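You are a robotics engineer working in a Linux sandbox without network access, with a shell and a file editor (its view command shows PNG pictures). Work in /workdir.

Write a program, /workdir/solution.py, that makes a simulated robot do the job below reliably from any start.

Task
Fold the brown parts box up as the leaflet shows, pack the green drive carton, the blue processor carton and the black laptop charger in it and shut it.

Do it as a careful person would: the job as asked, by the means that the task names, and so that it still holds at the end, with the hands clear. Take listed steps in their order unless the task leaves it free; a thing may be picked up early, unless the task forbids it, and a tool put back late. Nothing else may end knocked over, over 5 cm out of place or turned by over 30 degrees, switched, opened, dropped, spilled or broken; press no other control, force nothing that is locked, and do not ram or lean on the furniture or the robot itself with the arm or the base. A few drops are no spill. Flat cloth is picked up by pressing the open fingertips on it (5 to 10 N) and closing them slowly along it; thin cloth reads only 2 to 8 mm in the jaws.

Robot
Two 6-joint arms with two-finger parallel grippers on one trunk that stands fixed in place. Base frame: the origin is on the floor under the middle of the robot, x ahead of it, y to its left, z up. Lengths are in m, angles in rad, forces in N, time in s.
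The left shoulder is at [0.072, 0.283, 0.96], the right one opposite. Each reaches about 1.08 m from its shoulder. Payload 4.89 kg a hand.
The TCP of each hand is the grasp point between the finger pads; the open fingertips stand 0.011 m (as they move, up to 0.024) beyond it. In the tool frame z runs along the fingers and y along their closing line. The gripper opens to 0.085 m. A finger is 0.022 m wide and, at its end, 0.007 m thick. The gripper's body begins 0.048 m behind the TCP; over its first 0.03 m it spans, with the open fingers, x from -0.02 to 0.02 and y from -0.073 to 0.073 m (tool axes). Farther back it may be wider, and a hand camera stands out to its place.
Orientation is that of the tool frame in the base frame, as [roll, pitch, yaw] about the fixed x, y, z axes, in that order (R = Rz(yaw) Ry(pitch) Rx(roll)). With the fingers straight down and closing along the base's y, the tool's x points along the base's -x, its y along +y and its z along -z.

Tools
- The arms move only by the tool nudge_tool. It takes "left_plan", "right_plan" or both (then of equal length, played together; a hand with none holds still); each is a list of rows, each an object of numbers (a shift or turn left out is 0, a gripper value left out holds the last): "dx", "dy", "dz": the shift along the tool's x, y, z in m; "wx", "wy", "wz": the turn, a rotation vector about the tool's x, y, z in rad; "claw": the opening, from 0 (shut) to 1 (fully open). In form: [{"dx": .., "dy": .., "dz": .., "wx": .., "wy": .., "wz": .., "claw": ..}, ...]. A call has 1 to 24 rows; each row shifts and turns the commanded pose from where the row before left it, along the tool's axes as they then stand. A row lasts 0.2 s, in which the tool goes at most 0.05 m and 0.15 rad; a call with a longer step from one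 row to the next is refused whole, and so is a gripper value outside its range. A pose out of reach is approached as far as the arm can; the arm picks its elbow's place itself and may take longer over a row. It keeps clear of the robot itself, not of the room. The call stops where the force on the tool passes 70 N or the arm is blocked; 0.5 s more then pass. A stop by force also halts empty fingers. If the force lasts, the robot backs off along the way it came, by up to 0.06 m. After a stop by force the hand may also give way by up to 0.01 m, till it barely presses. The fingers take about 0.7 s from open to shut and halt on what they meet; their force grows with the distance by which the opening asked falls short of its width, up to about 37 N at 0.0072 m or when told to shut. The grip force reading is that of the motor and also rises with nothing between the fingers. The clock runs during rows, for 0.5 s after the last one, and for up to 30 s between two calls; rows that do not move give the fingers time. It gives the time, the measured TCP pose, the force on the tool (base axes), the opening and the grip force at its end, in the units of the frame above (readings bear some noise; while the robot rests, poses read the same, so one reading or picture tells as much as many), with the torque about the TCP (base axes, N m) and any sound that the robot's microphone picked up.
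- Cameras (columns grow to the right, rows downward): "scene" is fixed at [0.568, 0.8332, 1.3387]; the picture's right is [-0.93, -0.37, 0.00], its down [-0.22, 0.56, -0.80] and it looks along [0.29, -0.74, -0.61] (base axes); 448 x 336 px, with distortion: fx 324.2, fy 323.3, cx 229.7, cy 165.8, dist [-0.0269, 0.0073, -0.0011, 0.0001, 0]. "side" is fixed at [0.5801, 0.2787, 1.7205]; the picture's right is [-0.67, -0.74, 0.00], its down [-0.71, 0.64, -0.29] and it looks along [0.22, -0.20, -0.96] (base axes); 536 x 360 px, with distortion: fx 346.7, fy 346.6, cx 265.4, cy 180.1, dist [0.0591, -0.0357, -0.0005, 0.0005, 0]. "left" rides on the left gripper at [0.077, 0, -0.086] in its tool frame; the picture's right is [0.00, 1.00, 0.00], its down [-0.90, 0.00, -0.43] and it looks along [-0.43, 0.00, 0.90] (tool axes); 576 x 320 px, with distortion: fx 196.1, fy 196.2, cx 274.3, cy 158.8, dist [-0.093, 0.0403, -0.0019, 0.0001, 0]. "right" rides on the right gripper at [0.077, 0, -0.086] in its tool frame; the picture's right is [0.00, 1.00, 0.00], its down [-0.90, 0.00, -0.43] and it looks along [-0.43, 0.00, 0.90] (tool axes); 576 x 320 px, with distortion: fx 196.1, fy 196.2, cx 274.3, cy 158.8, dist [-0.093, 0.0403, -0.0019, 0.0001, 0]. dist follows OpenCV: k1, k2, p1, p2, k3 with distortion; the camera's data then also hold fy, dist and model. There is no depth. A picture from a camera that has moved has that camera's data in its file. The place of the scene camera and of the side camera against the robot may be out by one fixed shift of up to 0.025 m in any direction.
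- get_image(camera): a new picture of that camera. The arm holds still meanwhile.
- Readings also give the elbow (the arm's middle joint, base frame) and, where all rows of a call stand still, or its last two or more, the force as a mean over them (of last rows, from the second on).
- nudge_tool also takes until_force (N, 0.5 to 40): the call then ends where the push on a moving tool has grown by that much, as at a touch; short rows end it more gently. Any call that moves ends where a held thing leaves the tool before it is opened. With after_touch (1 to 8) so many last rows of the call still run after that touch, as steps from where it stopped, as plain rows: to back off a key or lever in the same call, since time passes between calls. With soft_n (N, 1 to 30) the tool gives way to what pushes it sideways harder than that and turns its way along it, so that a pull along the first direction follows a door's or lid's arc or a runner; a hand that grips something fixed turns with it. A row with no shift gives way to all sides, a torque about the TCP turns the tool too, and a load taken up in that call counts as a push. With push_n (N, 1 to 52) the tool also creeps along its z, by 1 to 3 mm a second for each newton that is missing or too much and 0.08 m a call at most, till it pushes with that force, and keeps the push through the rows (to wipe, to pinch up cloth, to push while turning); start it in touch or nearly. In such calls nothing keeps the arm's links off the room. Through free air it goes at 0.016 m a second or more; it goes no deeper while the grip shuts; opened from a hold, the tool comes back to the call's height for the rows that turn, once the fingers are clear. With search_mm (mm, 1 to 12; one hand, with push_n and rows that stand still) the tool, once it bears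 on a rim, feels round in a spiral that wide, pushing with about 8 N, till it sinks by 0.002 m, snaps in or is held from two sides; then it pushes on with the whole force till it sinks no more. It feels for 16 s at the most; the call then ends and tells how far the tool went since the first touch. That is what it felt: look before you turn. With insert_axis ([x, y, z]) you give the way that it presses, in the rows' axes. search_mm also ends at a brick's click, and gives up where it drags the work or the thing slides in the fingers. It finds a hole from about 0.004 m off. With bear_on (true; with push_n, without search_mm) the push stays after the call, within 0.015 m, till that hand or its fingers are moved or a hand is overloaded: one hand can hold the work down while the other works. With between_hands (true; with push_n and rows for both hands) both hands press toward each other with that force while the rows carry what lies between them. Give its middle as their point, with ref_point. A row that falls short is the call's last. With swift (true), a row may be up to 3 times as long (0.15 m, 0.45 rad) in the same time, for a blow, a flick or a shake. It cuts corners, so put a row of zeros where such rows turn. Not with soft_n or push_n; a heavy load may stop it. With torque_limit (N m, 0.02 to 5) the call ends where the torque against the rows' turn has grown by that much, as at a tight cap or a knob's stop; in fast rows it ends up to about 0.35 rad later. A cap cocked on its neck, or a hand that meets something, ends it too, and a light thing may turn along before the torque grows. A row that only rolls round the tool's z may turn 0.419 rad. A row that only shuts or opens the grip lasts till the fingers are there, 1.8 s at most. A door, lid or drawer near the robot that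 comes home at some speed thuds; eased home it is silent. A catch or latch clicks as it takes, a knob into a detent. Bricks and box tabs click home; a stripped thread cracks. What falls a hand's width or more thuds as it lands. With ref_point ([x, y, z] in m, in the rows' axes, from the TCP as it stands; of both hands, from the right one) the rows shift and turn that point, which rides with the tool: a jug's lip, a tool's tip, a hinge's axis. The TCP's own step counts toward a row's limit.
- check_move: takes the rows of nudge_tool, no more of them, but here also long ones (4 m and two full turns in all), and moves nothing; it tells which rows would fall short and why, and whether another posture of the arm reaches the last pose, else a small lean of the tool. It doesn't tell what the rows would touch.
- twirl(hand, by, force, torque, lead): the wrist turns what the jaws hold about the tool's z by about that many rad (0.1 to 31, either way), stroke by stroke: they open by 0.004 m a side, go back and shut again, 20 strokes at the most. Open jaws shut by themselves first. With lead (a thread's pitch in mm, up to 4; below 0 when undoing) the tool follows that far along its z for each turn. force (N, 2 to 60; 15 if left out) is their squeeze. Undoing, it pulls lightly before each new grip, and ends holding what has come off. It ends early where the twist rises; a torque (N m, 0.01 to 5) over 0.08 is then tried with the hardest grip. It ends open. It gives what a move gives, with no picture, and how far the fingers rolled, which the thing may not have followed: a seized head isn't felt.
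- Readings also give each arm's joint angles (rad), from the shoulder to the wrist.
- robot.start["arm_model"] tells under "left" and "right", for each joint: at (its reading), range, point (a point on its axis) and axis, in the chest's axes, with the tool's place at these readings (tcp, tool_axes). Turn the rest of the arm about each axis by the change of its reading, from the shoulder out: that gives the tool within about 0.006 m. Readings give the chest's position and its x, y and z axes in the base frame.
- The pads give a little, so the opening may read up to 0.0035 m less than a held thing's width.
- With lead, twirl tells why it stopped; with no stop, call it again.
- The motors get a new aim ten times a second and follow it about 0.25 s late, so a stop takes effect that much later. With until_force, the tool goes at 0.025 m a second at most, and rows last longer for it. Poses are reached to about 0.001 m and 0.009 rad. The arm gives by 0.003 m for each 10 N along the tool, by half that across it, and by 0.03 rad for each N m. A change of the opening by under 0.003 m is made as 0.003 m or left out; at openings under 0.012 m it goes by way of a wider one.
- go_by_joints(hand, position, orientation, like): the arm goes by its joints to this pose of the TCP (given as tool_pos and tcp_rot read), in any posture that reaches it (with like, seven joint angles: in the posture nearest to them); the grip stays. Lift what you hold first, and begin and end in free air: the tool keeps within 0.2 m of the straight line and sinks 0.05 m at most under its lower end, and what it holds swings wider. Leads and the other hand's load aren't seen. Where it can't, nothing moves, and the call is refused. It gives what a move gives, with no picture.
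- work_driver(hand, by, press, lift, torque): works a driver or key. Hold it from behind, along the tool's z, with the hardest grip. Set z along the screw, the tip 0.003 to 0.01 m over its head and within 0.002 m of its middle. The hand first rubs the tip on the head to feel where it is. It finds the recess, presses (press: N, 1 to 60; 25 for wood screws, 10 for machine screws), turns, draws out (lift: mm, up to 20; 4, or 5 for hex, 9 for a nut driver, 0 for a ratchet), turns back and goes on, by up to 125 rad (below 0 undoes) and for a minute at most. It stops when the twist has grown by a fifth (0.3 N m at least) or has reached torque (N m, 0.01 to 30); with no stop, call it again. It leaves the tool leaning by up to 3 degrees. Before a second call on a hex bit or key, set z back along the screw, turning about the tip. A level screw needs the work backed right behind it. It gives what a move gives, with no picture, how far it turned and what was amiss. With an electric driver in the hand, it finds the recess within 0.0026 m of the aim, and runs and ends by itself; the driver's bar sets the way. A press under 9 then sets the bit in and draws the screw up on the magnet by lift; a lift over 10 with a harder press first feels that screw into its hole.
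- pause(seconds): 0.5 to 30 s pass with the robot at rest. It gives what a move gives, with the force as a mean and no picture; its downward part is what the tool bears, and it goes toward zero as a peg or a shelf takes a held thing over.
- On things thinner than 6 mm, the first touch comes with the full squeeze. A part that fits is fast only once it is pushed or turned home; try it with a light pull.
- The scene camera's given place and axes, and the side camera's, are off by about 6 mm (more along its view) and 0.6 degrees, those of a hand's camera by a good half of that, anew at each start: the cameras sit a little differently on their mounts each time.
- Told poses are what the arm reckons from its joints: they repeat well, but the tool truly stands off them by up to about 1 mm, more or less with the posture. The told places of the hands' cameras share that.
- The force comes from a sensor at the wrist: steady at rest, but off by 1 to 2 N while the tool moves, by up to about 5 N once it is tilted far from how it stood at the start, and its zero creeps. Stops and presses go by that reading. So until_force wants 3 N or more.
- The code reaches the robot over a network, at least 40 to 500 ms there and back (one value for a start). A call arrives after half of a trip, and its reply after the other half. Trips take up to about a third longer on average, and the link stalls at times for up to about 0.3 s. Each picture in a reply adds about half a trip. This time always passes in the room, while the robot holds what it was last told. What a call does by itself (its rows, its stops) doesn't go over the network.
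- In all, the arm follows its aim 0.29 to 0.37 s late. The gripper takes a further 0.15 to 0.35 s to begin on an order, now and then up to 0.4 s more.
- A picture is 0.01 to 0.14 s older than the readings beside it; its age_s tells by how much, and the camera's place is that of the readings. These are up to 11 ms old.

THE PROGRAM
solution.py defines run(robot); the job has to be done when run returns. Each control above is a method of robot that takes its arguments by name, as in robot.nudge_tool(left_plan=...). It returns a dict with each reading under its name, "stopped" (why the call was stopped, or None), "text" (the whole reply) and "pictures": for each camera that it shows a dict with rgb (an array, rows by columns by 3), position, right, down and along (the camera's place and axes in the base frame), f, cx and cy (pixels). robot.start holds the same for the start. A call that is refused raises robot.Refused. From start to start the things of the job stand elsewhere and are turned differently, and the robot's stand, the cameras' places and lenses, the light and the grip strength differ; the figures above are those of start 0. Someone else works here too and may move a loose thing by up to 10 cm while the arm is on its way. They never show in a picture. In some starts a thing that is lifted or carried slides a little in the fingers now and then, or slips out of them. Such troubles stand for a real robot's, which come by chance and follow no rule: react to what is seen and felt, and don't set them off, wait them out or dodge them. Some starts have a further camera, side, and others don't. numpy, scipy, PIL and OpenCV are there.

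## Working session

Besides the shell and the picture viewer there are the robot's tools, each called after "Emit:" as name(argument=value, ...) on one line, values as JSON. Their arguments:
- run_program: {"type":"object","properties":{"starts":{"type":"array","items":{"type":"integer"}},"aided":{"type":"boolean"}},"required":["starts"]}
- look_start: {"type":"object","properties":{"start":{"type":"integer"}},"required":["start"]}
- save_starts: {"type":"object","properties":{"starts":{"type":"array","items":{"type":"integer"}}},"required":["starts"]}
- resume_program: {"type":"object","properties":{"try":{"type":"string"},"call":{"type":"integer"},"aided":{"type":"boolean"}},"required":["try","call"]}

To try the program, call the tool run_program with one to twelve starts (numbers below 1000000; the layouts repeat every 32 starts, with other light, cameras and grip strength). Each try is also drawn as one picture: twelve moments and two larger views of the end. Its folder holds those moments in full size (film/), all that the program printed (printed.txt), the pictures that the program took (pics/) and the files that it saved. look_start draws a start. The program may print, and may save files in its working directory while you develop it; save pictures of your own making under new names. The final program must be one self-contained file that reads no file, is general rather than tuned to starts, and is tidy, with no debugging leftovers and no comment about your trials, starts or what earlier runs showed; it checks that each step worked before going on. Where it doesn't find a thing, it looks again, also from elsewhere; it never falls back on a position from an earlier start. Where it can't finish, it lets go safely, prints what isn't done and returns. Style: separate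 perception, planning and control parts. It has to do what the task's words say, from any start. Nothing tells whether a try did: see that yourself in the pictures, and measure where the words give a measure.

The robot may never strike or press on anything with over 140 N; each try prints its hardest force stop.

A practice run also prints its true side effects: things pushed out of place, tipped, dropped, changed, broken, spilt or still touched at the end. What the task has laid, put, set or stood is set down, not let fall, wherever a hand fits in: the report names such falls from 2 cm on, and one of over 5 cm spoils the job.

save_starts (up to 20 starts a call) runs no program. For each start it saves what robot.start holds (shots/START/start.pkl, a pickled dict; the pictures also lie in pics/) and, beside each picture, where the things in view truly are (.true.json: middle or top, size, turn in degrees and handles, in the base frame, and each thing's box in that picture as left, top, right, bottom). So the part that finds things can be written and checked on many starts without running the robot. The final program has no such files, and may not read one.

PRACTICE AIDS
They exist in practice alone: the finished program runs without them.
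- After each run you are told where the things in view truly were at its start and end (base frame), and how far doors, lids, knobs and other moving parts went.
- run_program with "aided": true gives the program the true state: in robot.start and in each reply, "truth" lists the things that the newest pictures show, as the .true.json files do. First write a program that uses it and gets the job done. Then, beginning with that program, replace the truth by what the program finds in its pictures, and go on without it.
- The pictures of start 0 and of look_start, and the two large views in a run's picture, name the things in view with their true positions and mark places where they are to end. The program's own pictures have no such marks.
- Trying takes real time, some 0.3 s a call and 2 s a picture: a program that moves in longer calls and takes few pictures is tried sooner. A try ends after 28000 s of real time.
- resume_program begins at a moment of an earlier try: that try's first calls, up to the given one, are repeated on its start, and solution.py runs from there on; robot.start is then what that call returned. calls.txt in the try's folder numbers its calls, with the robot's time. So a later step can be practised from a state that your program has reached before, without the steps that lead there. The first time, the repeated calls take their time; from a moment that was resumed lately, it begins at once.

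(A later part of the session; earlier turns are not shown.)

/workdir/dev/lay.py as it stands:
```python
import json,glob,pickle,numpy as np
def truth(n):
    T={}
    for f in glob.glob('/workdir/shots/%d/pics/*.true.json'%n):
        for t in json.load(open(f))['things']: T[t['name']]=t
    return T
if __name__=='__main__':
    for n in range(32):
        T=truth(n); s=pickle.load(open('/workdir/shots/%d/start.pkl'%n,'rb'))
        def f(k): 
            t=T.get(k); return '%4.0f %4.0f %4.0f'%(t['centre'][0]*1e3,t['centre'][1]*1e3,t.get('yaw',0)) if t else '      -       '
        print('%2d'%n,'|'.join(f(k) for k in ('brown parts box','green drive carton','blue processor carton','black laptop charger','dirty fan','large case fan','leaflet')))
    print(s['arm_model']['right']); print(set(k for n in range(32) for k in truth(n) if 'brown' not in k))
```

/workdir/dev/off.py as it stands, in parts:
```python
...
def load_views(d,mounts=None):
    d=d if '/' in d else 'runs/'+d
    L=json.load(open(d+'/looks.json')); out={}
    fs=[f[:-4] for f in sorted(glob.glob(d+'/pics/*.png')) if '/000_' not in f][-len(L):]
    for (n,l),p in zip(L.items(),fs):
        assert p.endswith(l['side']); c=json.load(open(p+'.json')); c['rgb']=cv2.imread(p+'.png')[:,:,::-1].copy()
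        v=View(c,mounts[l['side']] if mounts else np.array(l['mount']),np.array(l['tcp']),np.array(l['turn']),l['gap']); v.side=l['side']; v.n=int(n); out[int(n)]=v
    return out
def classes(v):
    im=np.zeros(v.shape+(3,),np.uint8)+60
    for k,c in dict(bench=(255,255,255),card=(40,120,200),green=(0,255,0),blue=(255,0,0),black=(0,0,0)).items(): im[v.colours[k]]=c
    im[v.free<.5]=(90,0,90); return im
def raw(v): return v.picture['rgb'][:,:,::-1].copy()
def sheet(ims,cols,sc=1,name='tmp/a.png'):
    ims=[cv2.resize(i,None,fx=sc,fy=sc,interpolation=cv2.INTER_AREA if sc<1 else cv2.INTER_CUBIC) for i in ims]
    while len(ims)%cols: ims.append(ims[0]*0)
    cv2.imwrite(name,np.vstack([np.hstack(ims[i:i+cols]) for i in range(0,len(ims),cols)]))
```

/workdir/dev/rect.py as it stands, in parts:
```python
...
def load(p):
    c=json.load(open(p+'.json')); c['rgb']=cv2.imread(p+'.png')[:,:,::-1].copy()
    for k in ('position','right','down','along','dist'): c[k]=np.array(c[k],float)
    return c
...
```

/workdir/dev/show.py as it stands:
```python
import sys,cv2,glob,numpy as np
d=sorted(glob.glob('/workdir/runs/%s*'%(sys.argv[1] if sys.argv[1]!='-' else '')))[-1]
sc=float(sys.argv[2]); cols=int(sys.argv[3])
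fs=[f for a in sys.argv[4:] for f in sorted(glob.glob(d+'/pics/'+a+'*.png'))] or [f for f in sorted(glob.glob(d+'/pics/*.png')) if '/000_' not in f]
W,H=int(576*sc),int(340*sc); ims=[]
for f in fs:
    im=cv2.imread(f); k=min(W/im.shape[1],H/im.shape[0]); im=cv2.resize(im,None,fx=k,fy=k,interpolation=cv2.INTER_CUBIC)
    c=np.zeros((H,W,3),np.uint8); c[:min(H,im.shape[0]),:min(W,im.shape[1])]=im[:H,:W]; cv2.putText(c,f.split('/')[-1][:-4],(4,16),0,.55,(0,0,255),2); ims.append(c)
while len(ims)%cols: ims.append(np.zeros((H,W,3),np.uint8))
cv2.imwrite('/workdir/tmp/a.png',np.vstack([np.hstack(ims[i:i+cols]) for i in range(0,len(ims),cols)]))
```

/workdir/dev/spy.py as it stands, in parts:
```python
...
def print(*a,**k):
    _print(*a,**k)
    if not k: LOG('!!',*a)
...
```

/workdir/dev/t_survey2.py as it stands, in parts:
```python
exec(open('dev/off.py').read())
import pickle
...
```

```bash
cd /workdir && dev/last | cut -c1-230
```

```text
runs/030_start9
== 12 raise the back wall (t=0) bench [580.2 -219.4 740.1 -0.1] box [639.1 110.9 740.1 -0.0]
#147 hold_tray:236 L[-0.1 200.2 220.3]g85.2 R[-0.5 -5.1 108.0][-0.5 0.8 1.1] Ls=90 Rs=90 Lbe=97 Rbe=92 fw=90 wt=80 iw=99 bw=-0 lid=0 flap=0 Rw=0 box[-1 -1 2 0 0] green[127 -240 9 -117 0] blue[7 -257 10 -104 0] black[280 -238 13 10
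#148 hold_tray:236 R[0.0 -4.8 23.0] Lw=0 
#149 hold_tray:236 R[0.0 -4.7 8.3] 
#150 hold_tray:236 R[0.1 -4.6 6.8][-0.8 -2.1 34.2] 
#151 raise_back:343 L[-115.0 110.0 -23.0][4.5 1.4 0.3] 
#152 raise_back:344 L[-81.4 110.6 -24.8][-6.6 0.1 -0.6] bw=3 
#153 raise_back:345 L[-80.5 94.9 23.2][-4.6 6.7 -14.7] bw=82 lid=-11 Lw=-8 
#154 raise_back:346  
#155 raise_back:347 L[-79.6 111.3 -8.1] bw=37 lid=-1 Lw=-1 
#156 raise_back:348 L[-149.5 111.5 -7.9] 
#157 inspect:85 L[-148.2 111.3 124.5] 
#158 look_from:51 L[0.3 199.3 219.4][-4.2 -1.6 0.8]g85.2 
   fit moved [0.4 -1.3 -1.0] true [-0.5 -0.6 0.0] sup 0.82/305 ns=91 fs=91 fbe=88 nbe=88 ffe=88 nfe=88 front=91 top=80 inner=99 back=35 0.2s
   looks back 35 OK [-11981 0 -6557 -7165]
== 13 fold the lid's near wing (t=395) bench [580.2 -219.4 740.1 -0.1] box [639.5 109.6 740.1 -1.0]
#160 fold_lid_edge:353 R[-2.8 -3.2 94.3] box[-3 0 1 0 0] 
#161 fold_lid_edge:353 R[0.7 159.9 107.5] 
#162 fold_lid_edge:353 R[1.3 160.4 21.9][0.2 -0.3 1.2] bw=32 box[-3 7 33 0 25] 
#163 fold_lid_edge:353 R[-0.3 159.7 6.3] box[-3 12 41 0 31] 
#164 fold_lid_edge:353 L[-4.1 200.2 219.9]g85.2 R[-0.3 159.9 3.5][1.3 -4.8 43.5] 
#165 bend:205 L[-146.6 229.1 -10.2] 
#166 bite:178 L[-142.8 230.8 -12.9][-22.8 3.8 0.6] Lw=-6 
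#167 bite:179 L[-142.9 230.8 -12.4][-11.5 2.1 0.8] 
#168 bend:213 L[-117.5 229.9 23.5][-4.6 0.3 1.4] Lw=68 
#169 bend:217 L[-73.8 229.8 20.4][-3.8 -0.2 2.3] Lw=147 
#170 bend:224  
#171 bend:226 L[-126.7 230.3 78.9] Lw=88 
#172 inspect:85 L[-127.1 230.5 125.1] 
#173 look_from:51 L[0.9 199.4 219.6]g84.8 
   fit moved [-1.9 1.7 -0.2] true [-0.9 11.7 0.2] sup 0.96/270 ns=91 fs=90 fbe=88 nbe=88 ffe=88 nfe=88 front=89 top=80 inner=99 back=31 nw=90 floor=31 0.2s
   looks near wing 86 OK [-101 0 -447 -784 -975 -1040 -1002 -847]
== 14 fold the lid's far wing (t=445) bench [580.2 -219.4 740.1 -0.1] box [637.7 111.3 740.1 -1.2]
#175 bend:205 L[145.3 229.7 4.8] box[-1 12 42 0 32] 
#176 bite:178 L[139.6 229.6 -0.1][12.6 0.4 2.0] 
#177 bite:179 L[139.4 229.7 -0.0][16.3 -1.1 0.2] 
#178 prise:192 L[130.8 230.1 25.7][15.4 1.0 5.6] Rw=37 
#179 prise:195 L[145.3 229.6 1.1] Rw=13 
#180 bend:212 L[137.6 229.4 1.7][11.1 -2.4 1.8] Rw=16 
#181 bend:213 L[114.7 229.4 27.8][5.1 -0.6 2.3] Rw=66 
#182 bend:217 L[70.2 229.1 22.0][1.9 -0.3 3.2] Rw=144 
#183 bend:224  
#184 bend:226 L[122.9 229.6 78.7] Rw=86 
#185 inspect:85 L[123.2 229.1 125.4] 
#186 look_from:51 L[-0.1 200.8 220.4]g85.2 
   fit moved [0.4 0.7 0.3] true [-1.3 11.0 -0.1] sup 0.96/267 ns=91 fs=90 fbe=88 nbe=88 ffe=88 nfe=88 front=89 top=80 inner=99 back=31 nw=90 fw=86 floor=31 0.2s
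   looks far wing 86 OK [-190 0 -445 -778 -978 -1043 -1008 -862]
== 15 fold the lid's flap (t=487) bench [580.2 -219.4 740.1 -0.1] box [638.1 112.0 740.1 -0.9]
#188 fold_lid_edge:353 R[0.1 160.1 86.5] box[-2 11 42 -0 32] 
#189 fold_lid_edge:353 R[-0.7 185.6 107.0] 
#190 fold_lid_edge:353 R[-0.9 185.3 21.0] 
#191 fold_lid_edge:353 R[0.2 184.8 8.0] 
#192 fold_lid_edge:353 R[0.4 184.9 3.4][0.4 -5.3 44.5] 
#193 bend:205 L[0.5 329.2 5.3] 
#194 bite:178 L[0.5 323.6 -0.0][-1.3 13.3 6.0] 
#196 prise:192 L[0.3 316.2 24.0][-2.4 19.9 7.3] flap=34 
#197 prise:195 L[0.2 330.0 1.2] flap=12 
#198 bend:212 L[0.8 322.7 -0.1][0.0 12.0 1.2] 
#199 bend:213 L[0.8 298.5 26.7][-0.5 4.1 1.3] flap=67 
#200 bend:217 L[0.3 249.2 8.7][-0.0 1.6 2.1] flap=169 
#201 bend:224  
#202 bend:226 L[0.2 308.0 79.0] flap=102 
#203 inspect:85 L[-0.2 307.7 124.5] 
#204 look_from:51 L[0.8 199.8 220.0]g85.2 
   fit moved [-0.9 -1.6 -0.0] true [-1.5 12.6 -0.1] sup 0.94/224 ns=90 fs=91 fbe=88 nbe=88 ffe=88 nfe=88 front=89 top=80 inner=99 back=31 nw=89 fw=86 flap=102 floor=32 0.2s
   looks flap 102 OK [0 0 -111 -1110 -1998 -2690 -3164 -3295 -3210]
== 16 pack the green drive carton (t=537) bench [580.2 -219.4 740.1 -0.1] box [637.3 110.4 740.1 -0.9]
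#206 pack:363 L[-0.8 340.4 220.9] box[-1 13 42 -0 32] 
#207 pack:365 R[-1.3 189.8 158.8] 
#208 look_from:51 R[-0.4 -109.3 200.1]g84.8 
   fit moved [34.6 1.1 38.7] true [-21.8 32.1 -38.8] sup 0.05/93 ns=88 fs=80 fbe=88 nbe=88 ffe=88 nfe=88 front=89 top=80 inner=99 back=35 nw=86 fw=86 flap=102 0.2s
#210 look_from:51 L[185.5 286.2 220.0] R[-105.6 -198.2 240.3]g84.8 box[-22 32 42 -39 32] 
   find green q [0.78] [-0.6 0.7 -0.9]
   find blue q [] NONE
   find black q [0.69] [0.3 0.2 3.1]
#212 look_from:51 R[-71.3 -247.2 84.6][-0.2 -0.5 1.1]g60.0 
   find green q [0.77] [-1.1 -0.3 -0.4]
#214 pick_up:407 R[-71.8 -246.3 68.6]g60.0 
#215 pick_up:408 R[-71.8 -246.3 10.2]g60.0 
#216 pick_up:411 R[-72.0 -246.4 6.5]g39.6/4N 
#217 pick_up:414 R[-72.2 -246.3 72.4][-0.2 0.0 -1.3]g39.6/4N green[-73 -246 75 -155 0] 
#218 set_down:421 R[-42.7 1.6 71.1][0.4 -0.3 -1.1]g39.6/4N bw=35 box[-32 116 45 -45 36] green[-43 2 74 -90 0] 
   find green q [0.53] NONE
!! Trying again, as the green drive carton has left the fingers.
#220 let_go:45 R[-42.7 1.5 73.0]g51.6 green[-43 2 9 -90 0] 
#221 let_go:46 R[-42.8 1.9 124.9]g51.6 
#222 pack:363 L[0.5 339.7 219.6] 
#223 locate:113 R[-42.9 2.1 200.4]g51.6 
#224 look_from:51 R[-103.5 -197.9 239.8]g85.2 
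   find green q [0.92] [-1.9 0.9 0.6]
   find blue q [] NONE
   find black q [0.69] [0.8 -0.8 3.6]
== 17 pack the blue processor carton (t=575) bench [580.2 -219.4 740.1 -0.1] box [671.9 110.9 740.1 37.8]
#227 look_from:51 R[-105.1 -198.4 239.7]g85.2 
   find green q [0.91] [-2.0 1.5 1.1]
   find blue q [] NONE
   find black q [0.70] [0.7 1.3 5.1]
#229 look_from:51 R[-111.4 -142.3 240.1]g85.2 
   find green q [0.94] [-0.9 1.5 0.6]
   find blue q [0.92] [0.4 0.7 0.1]
   find black q [0.82] [3.4 5.9 4.6]
#231 look_from:51 R[-178.3 -186.6 85.5]g75.1 
   find blue q [0.95] [-0.1 -0.8 -0.4]
#233 pick_up:407 R[-179.0 -186.8 70.1]g75.1 
#234 pick_up:408 R[-177.6 -186.2 12.5]g75.1 
#235 pick_up:411 R[-177.6 -186.2 7.1]g54.8/6N 
#236 pick_up:414 R[-177.8 -186.0 73.1][0.2 -0.2 -1.6]g54.8/5N blue[-179 -187 76 -142 0] 
#237 set_down:421 R[30.4 31.0 73.8]g54.8/5N box[-275 459 -654 5 59] blue[30 30 77 -90 0] heard: thud
#238 set_down:424 box[-300 479 -649 -4 50] right pic
   find blue q [] NONE
!! Trying again, as the blue processor carton has left the fingers.
#239 let_go:45 R[30.4 30.9 76.9]g67.2 box[-357 504 -691 -2 38] blue[31 30 10 -92 0] 
#240 let_go:46 R[30.2 31.0 124.6]g67.2 
#242 locate:113 R[30.5 31.0 200.2]g67.2 
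#243 look_from:51 R[-103.8 -197.9 240.8]g85.2 
   find green q [0.89] [-1.5 1.5 0.1]
   find blue q [0.76] [-2.2 -4.4 1.6]
   find black q [0.69] [0.7 1.3 5.1]
== 18 pack the black laptop charger (t=606) bench [580.2 -219.4 740.1 -0.1] box [671.9 110.9 740.1 37.8]
   find green q [0.90] [-0.9 1.5 0.1]
   find blue q [0.90] [-2.1 -5.0 2.6]
   find black q [0.69] [0.8 -0.8 3.1]
#248 fetch:390 R[-73.0 -171.5 170.4][0.7 1.4 0.8] 
#249 look_from:51 R[47.8 -339.4 95.1][0.9 2.0 0.2] 
   find black q [0.81] [2.7 1.3 1.6]
#251 fetch:393 R[49.2 -342.9 56.0] 
#252 fetch:394 R[49.2 -342.8 29.3] stopped in row 8 (right hand): touch ies on the row's line, as far along as t
#254 fetch:397 R[49.2 -342.8 29.3][-0.8 0.4 6.7] 
#255 fetch:398 R[-81.3 -241.2 29.2][2.2 -1.4 7.3] black[-81 -238 13 65 0] 
#256 fetch:399 R[-82.0 -240.0 96.4] 
#257 fetch:400 R[-72.7 -173.2 170.0] 
#258 locate:113 R[-72.4 -173.3 200.2] 
#259 look_from:51 R[-104.1 -197.6 239.8][-0.9 -1.6 -0.1]g84.8 
   find green q [0.90] [-1.0 1.5 0.6]
   find blue q [0.76] [-2.5 -4.8 -0.9]
   find black q [0.71] [0.6 0.8 3.1]
#262 look_from:51 R[-81.0 -239.1 86.0]g84.8 
   find black q [0.80] [-0.4 1.7 0.6]
#264 pick_up:407 R[-80.7 -238.0 69.2]g84.8 
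#265 pick_up:408 R[-79.3 -238.6 15.4]g84.8 
#266 pick_up:411 R[-79.2 -238.6 10.7]g72.0/19N 
#267 pick_up:414 R[-79.6 -238.6 76.7][-0.0 0.1 -1.6]g72.0/19N black[-82 -238 79 64 0] 
#268 set_down:421 R[28.5 -28.4 76.3][0.8 0.2 -1.3]g72.0/20N black[28 -31 79 -180 0] 
   find black q [0.86] [-0.8 2.5 -1.3]
#270 set_down:428 R[28.3 -28.5 72.7]g72.0/20N black[28 -31 75 -180 0] 
#271 set_down:429 R[29.2 -27.7 10.6][0.1 0.9 1.6]g72.0/19N black[29 -30 13 -180 0] stopped in row 14 (right hand): touch ies on the row's line, as far along as 
#272 set_down:433 R[27.1 -28.6 13.3]g79.6 
#273 set_down:434 R[27.0 -28.6 97.8]g79.6 
#274 look_from:51 R[27.0 -28.5 110.2]g85.2 
   find black q [0.75] [2.7 0.4 1.2]
== 19 push the box fully onto the bench (t=665) bench [580.2 -219.4 740.1 -0.1] box [671.9 110.9 740.1 37.8]
#276 push_in:446 R[-118.2 -0.4 70.0]g85.2 
#277 push_in:447 R[-117.8 0.8 13.5]g85.2 
#278 push_in:449 R[-69.7 55.2 13.6]g85.2 
#279 push_in:451 L[-223.8 268.1 220.2] R[-118.1 0.7 124.5]g85.2 box[-606 180 -691 35 38] 
#280 look_from:51 L[-0.0 200.2 220.0]g85.2 R[0.3 -109.6 199.3]g85.2 
   fit moved [-0.7 -23.1 3.2] true [-592.9 236.4 31.9] sup 0.02/442 ns=88 fs=91 fbe=88 nbe=88 ffe=88 nfe=88 front=89 top=80 inner=99 back=29 nw=107 fw=86 flap=102 0.5s
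== 20 shut the lid (t=680) bench [580.2 -219.4 740.1 -0.1] box [685.8 87.8 740.1 3.1]
#283 shut:458 L[13.4 222.7 219.9]g85.2 R[-0.4 -83.3 154.1] box[-593 236 -691 32 38] 
#284 shut:458 R[0.0 -83.4 68.9] 
#285 shut:458 R[-0.7 -82.9 53.6] 
#286 shut:458 R[-4.0 -83.0 5.7][-6.2 -1.7 21.9] 
#287 shut:461 L[-0.8 290.9 29.8] 
#288 shut:462 L[-0.4 179.5 147.7] 
#289 shut:462 L[0.0 30.3 117.7] 
#290 shut:462 L[-0.1 -38.5 52.6] black[83 -59 13 -145 0] 
#291 shut:464 L[0.2 -37.4 49.8] 
#292 shut:464 L[0.6 -38.1 46.7] 
#293 shut:464 L[-0.1 -37.8 43.7] 
#294 shut:464 L[0.3 -37.5 40.4] 
#295 shut:465  
#296 shut:466 L[-0.6 -38.0 200.4] 
#297 inspect:85 R[-3.4 -81.7 131.5] 
#298 look_from:51 R[0.8 -111.0 200.0][1.9 -5.5 -1.8]g85.2 
   fit moved [-30.6 -63.5 31.4] true [-323.7 549.0 0.5] sup 0.13/226 ns=88 fs=13 fbe=88 nbe=88 ffe=88 nfe=88 front=85 top=80 inner=99 back=88 nw=86 fw=86 flap=102 lid=90 0.3s
   looks back 88 OK [0 -479 -945 -1337 -1229 -2616 -2584 -2363]
   looks lid 90 OK [0 -5 -56 -568 -713 -2287 -2629 -2450]
== end t=756 Ls=90 Rs=90 Lbe=96 Rbe=91 fw=90 wt=80 iw=99 bw=35 lid=-0 flap=102 Lw=88 Rw=86
Trying again, as the green drive carton has left the fingers.
Trying again, as the blue processor carton has left the fingers.
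```

View /workdir/runs/030_start9/film.png

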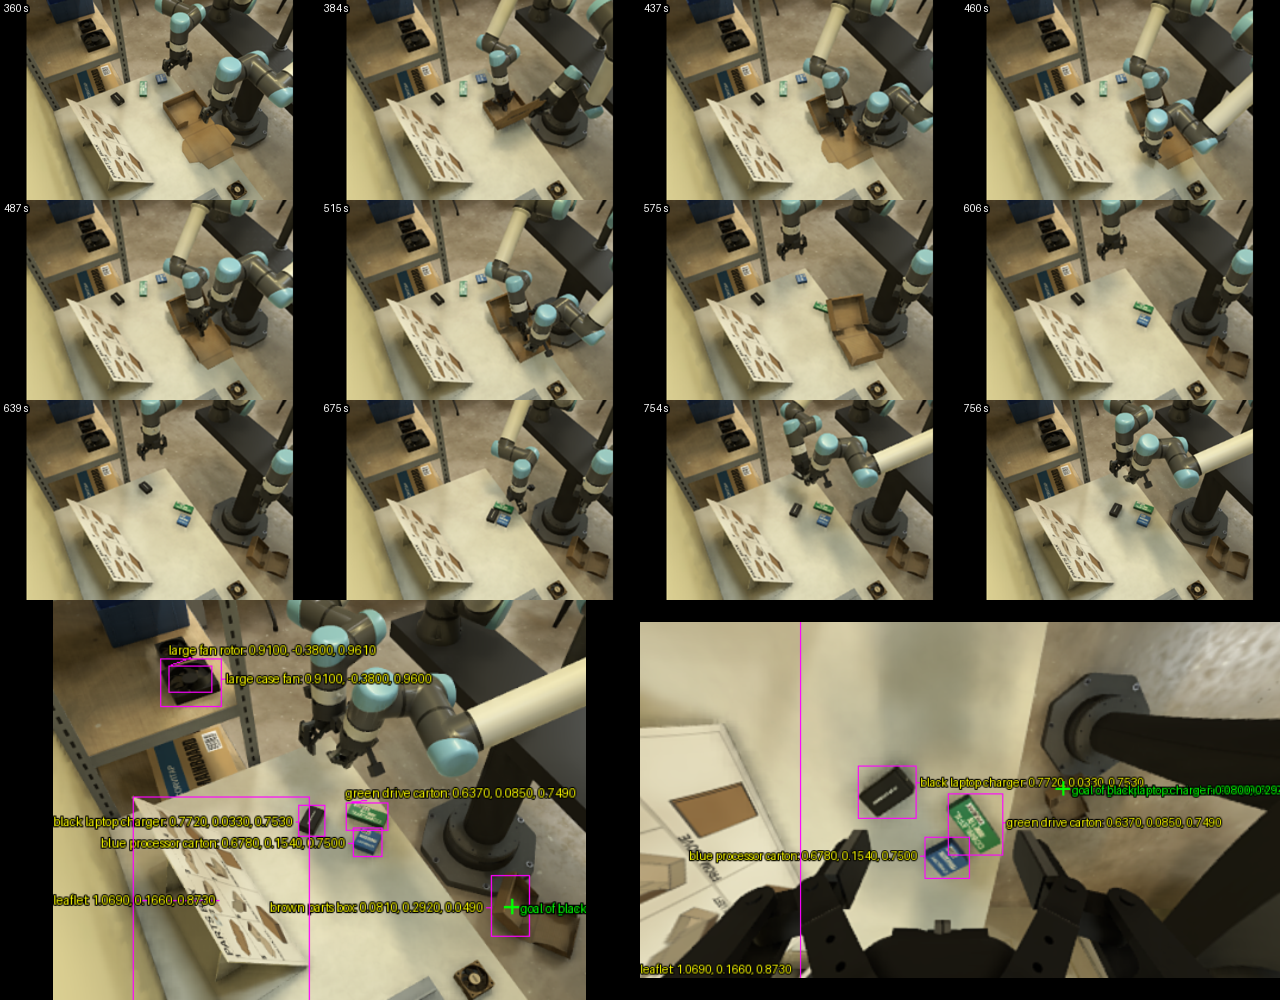

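```bash
cd /workdir && ls runs/003_start0/pics runs/004_start0/pics runs/005_start0/pics | head -60; python3 dev/show.py 003 1 2
```

```text
runs/003_start0/pics:
000_left.json
000_left.png
000_right.json
000_right.png
000_scene.json
000_scene.png
000_side.json
000_side.png
002_left.json
002_left.png
004_left.json
004_left.png
007_left.json
007_left.png
009_left.json
009_left.png
011_left.json
011_left.png
012_scene.json
012_scene.png

runs/004_start0/pics:
000_left.json
000_left.png
000_right.json
000_right.png
000_scene.json
000_scene.png
000_side.json
000_side.png
012_left.json
012_left.png
018_left.json
018_left.png
027_left.json
027_left.png
028_scene.json
028_scene.png

runs/005_start0/pics:
000_left.json
000_left.png
000_right.json
000_right.png
000_scene.json
000_scene.png
000_side.json
000_side.png
012_left.json
012_left.png
019_left.json
019_left.png
028_left.json
028_left.png
029_scene.json
029_scene.png
```

View /workdir/tmp/a.png

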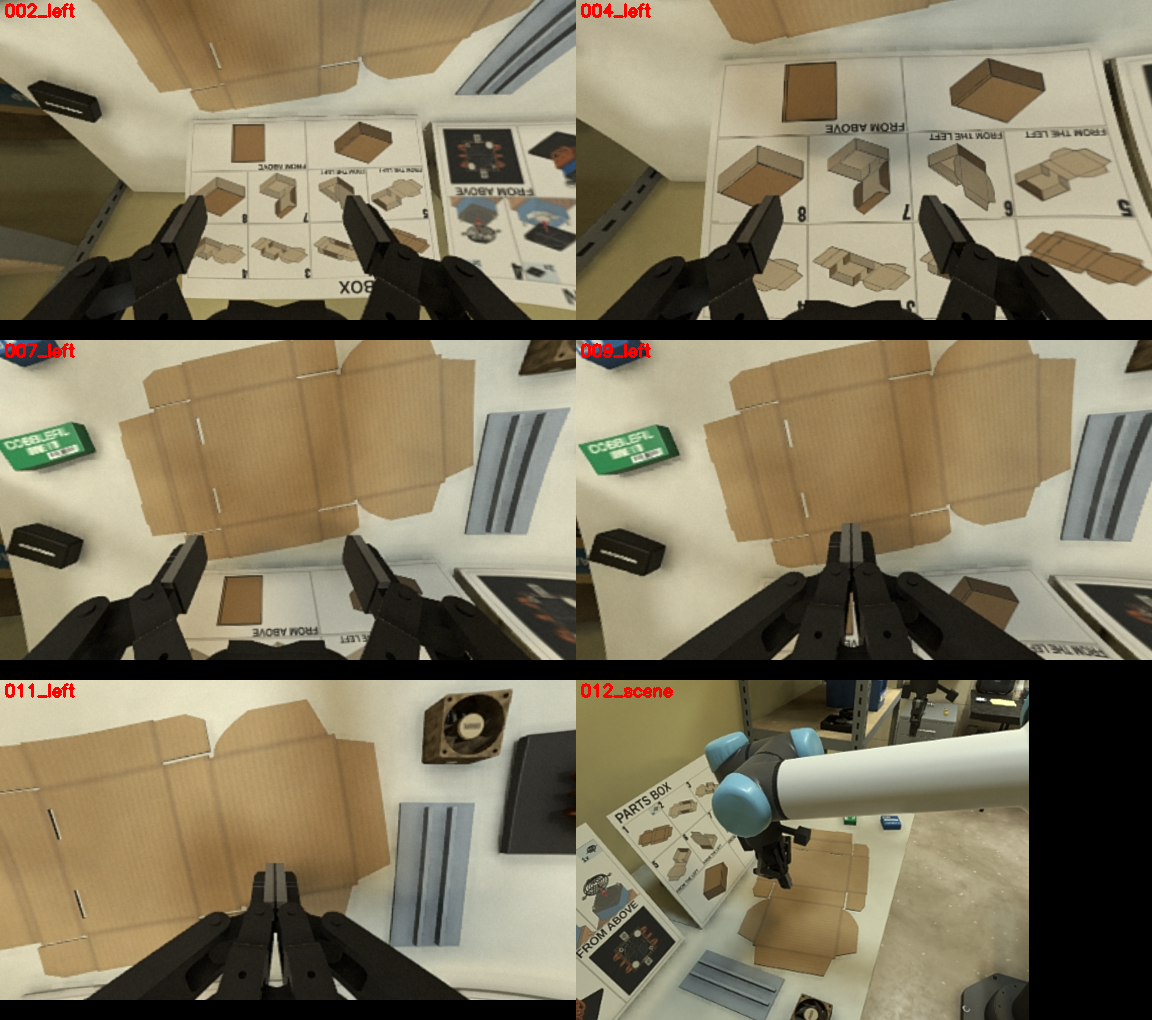

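```bash
cd /workdir && cat > tmp/v.py <<'E'
exec(open('dev/off.py').read())
V=load_views(sys.argv[1]); ims=[]
for n in sys.argv[2:]:
    v=V[int(n)]; a=raw(v); cv2.putText(a,n,(4,16),0,.55,(0,0,255),2); ims+=[a,classes(v)]
sheet(ims,4 if len(ims)>6 else 2,0.75 if len(ims)>6 else 1)
E
cp tmp/v.py dev/v.py; python3 -c "
import json;print(list(json.load(open('runs/030_start9/looks.json'))))"; python3 dev/v.py 030_start9 209 211 213 219 230 232 238 269
```

```text
['159', '174', '187', '205', '209', '211', '213', '219', '225', '228', '230', '232', '238', '244', '247', '250', '261', '263', '269', '275', '281', '282', '299']
```

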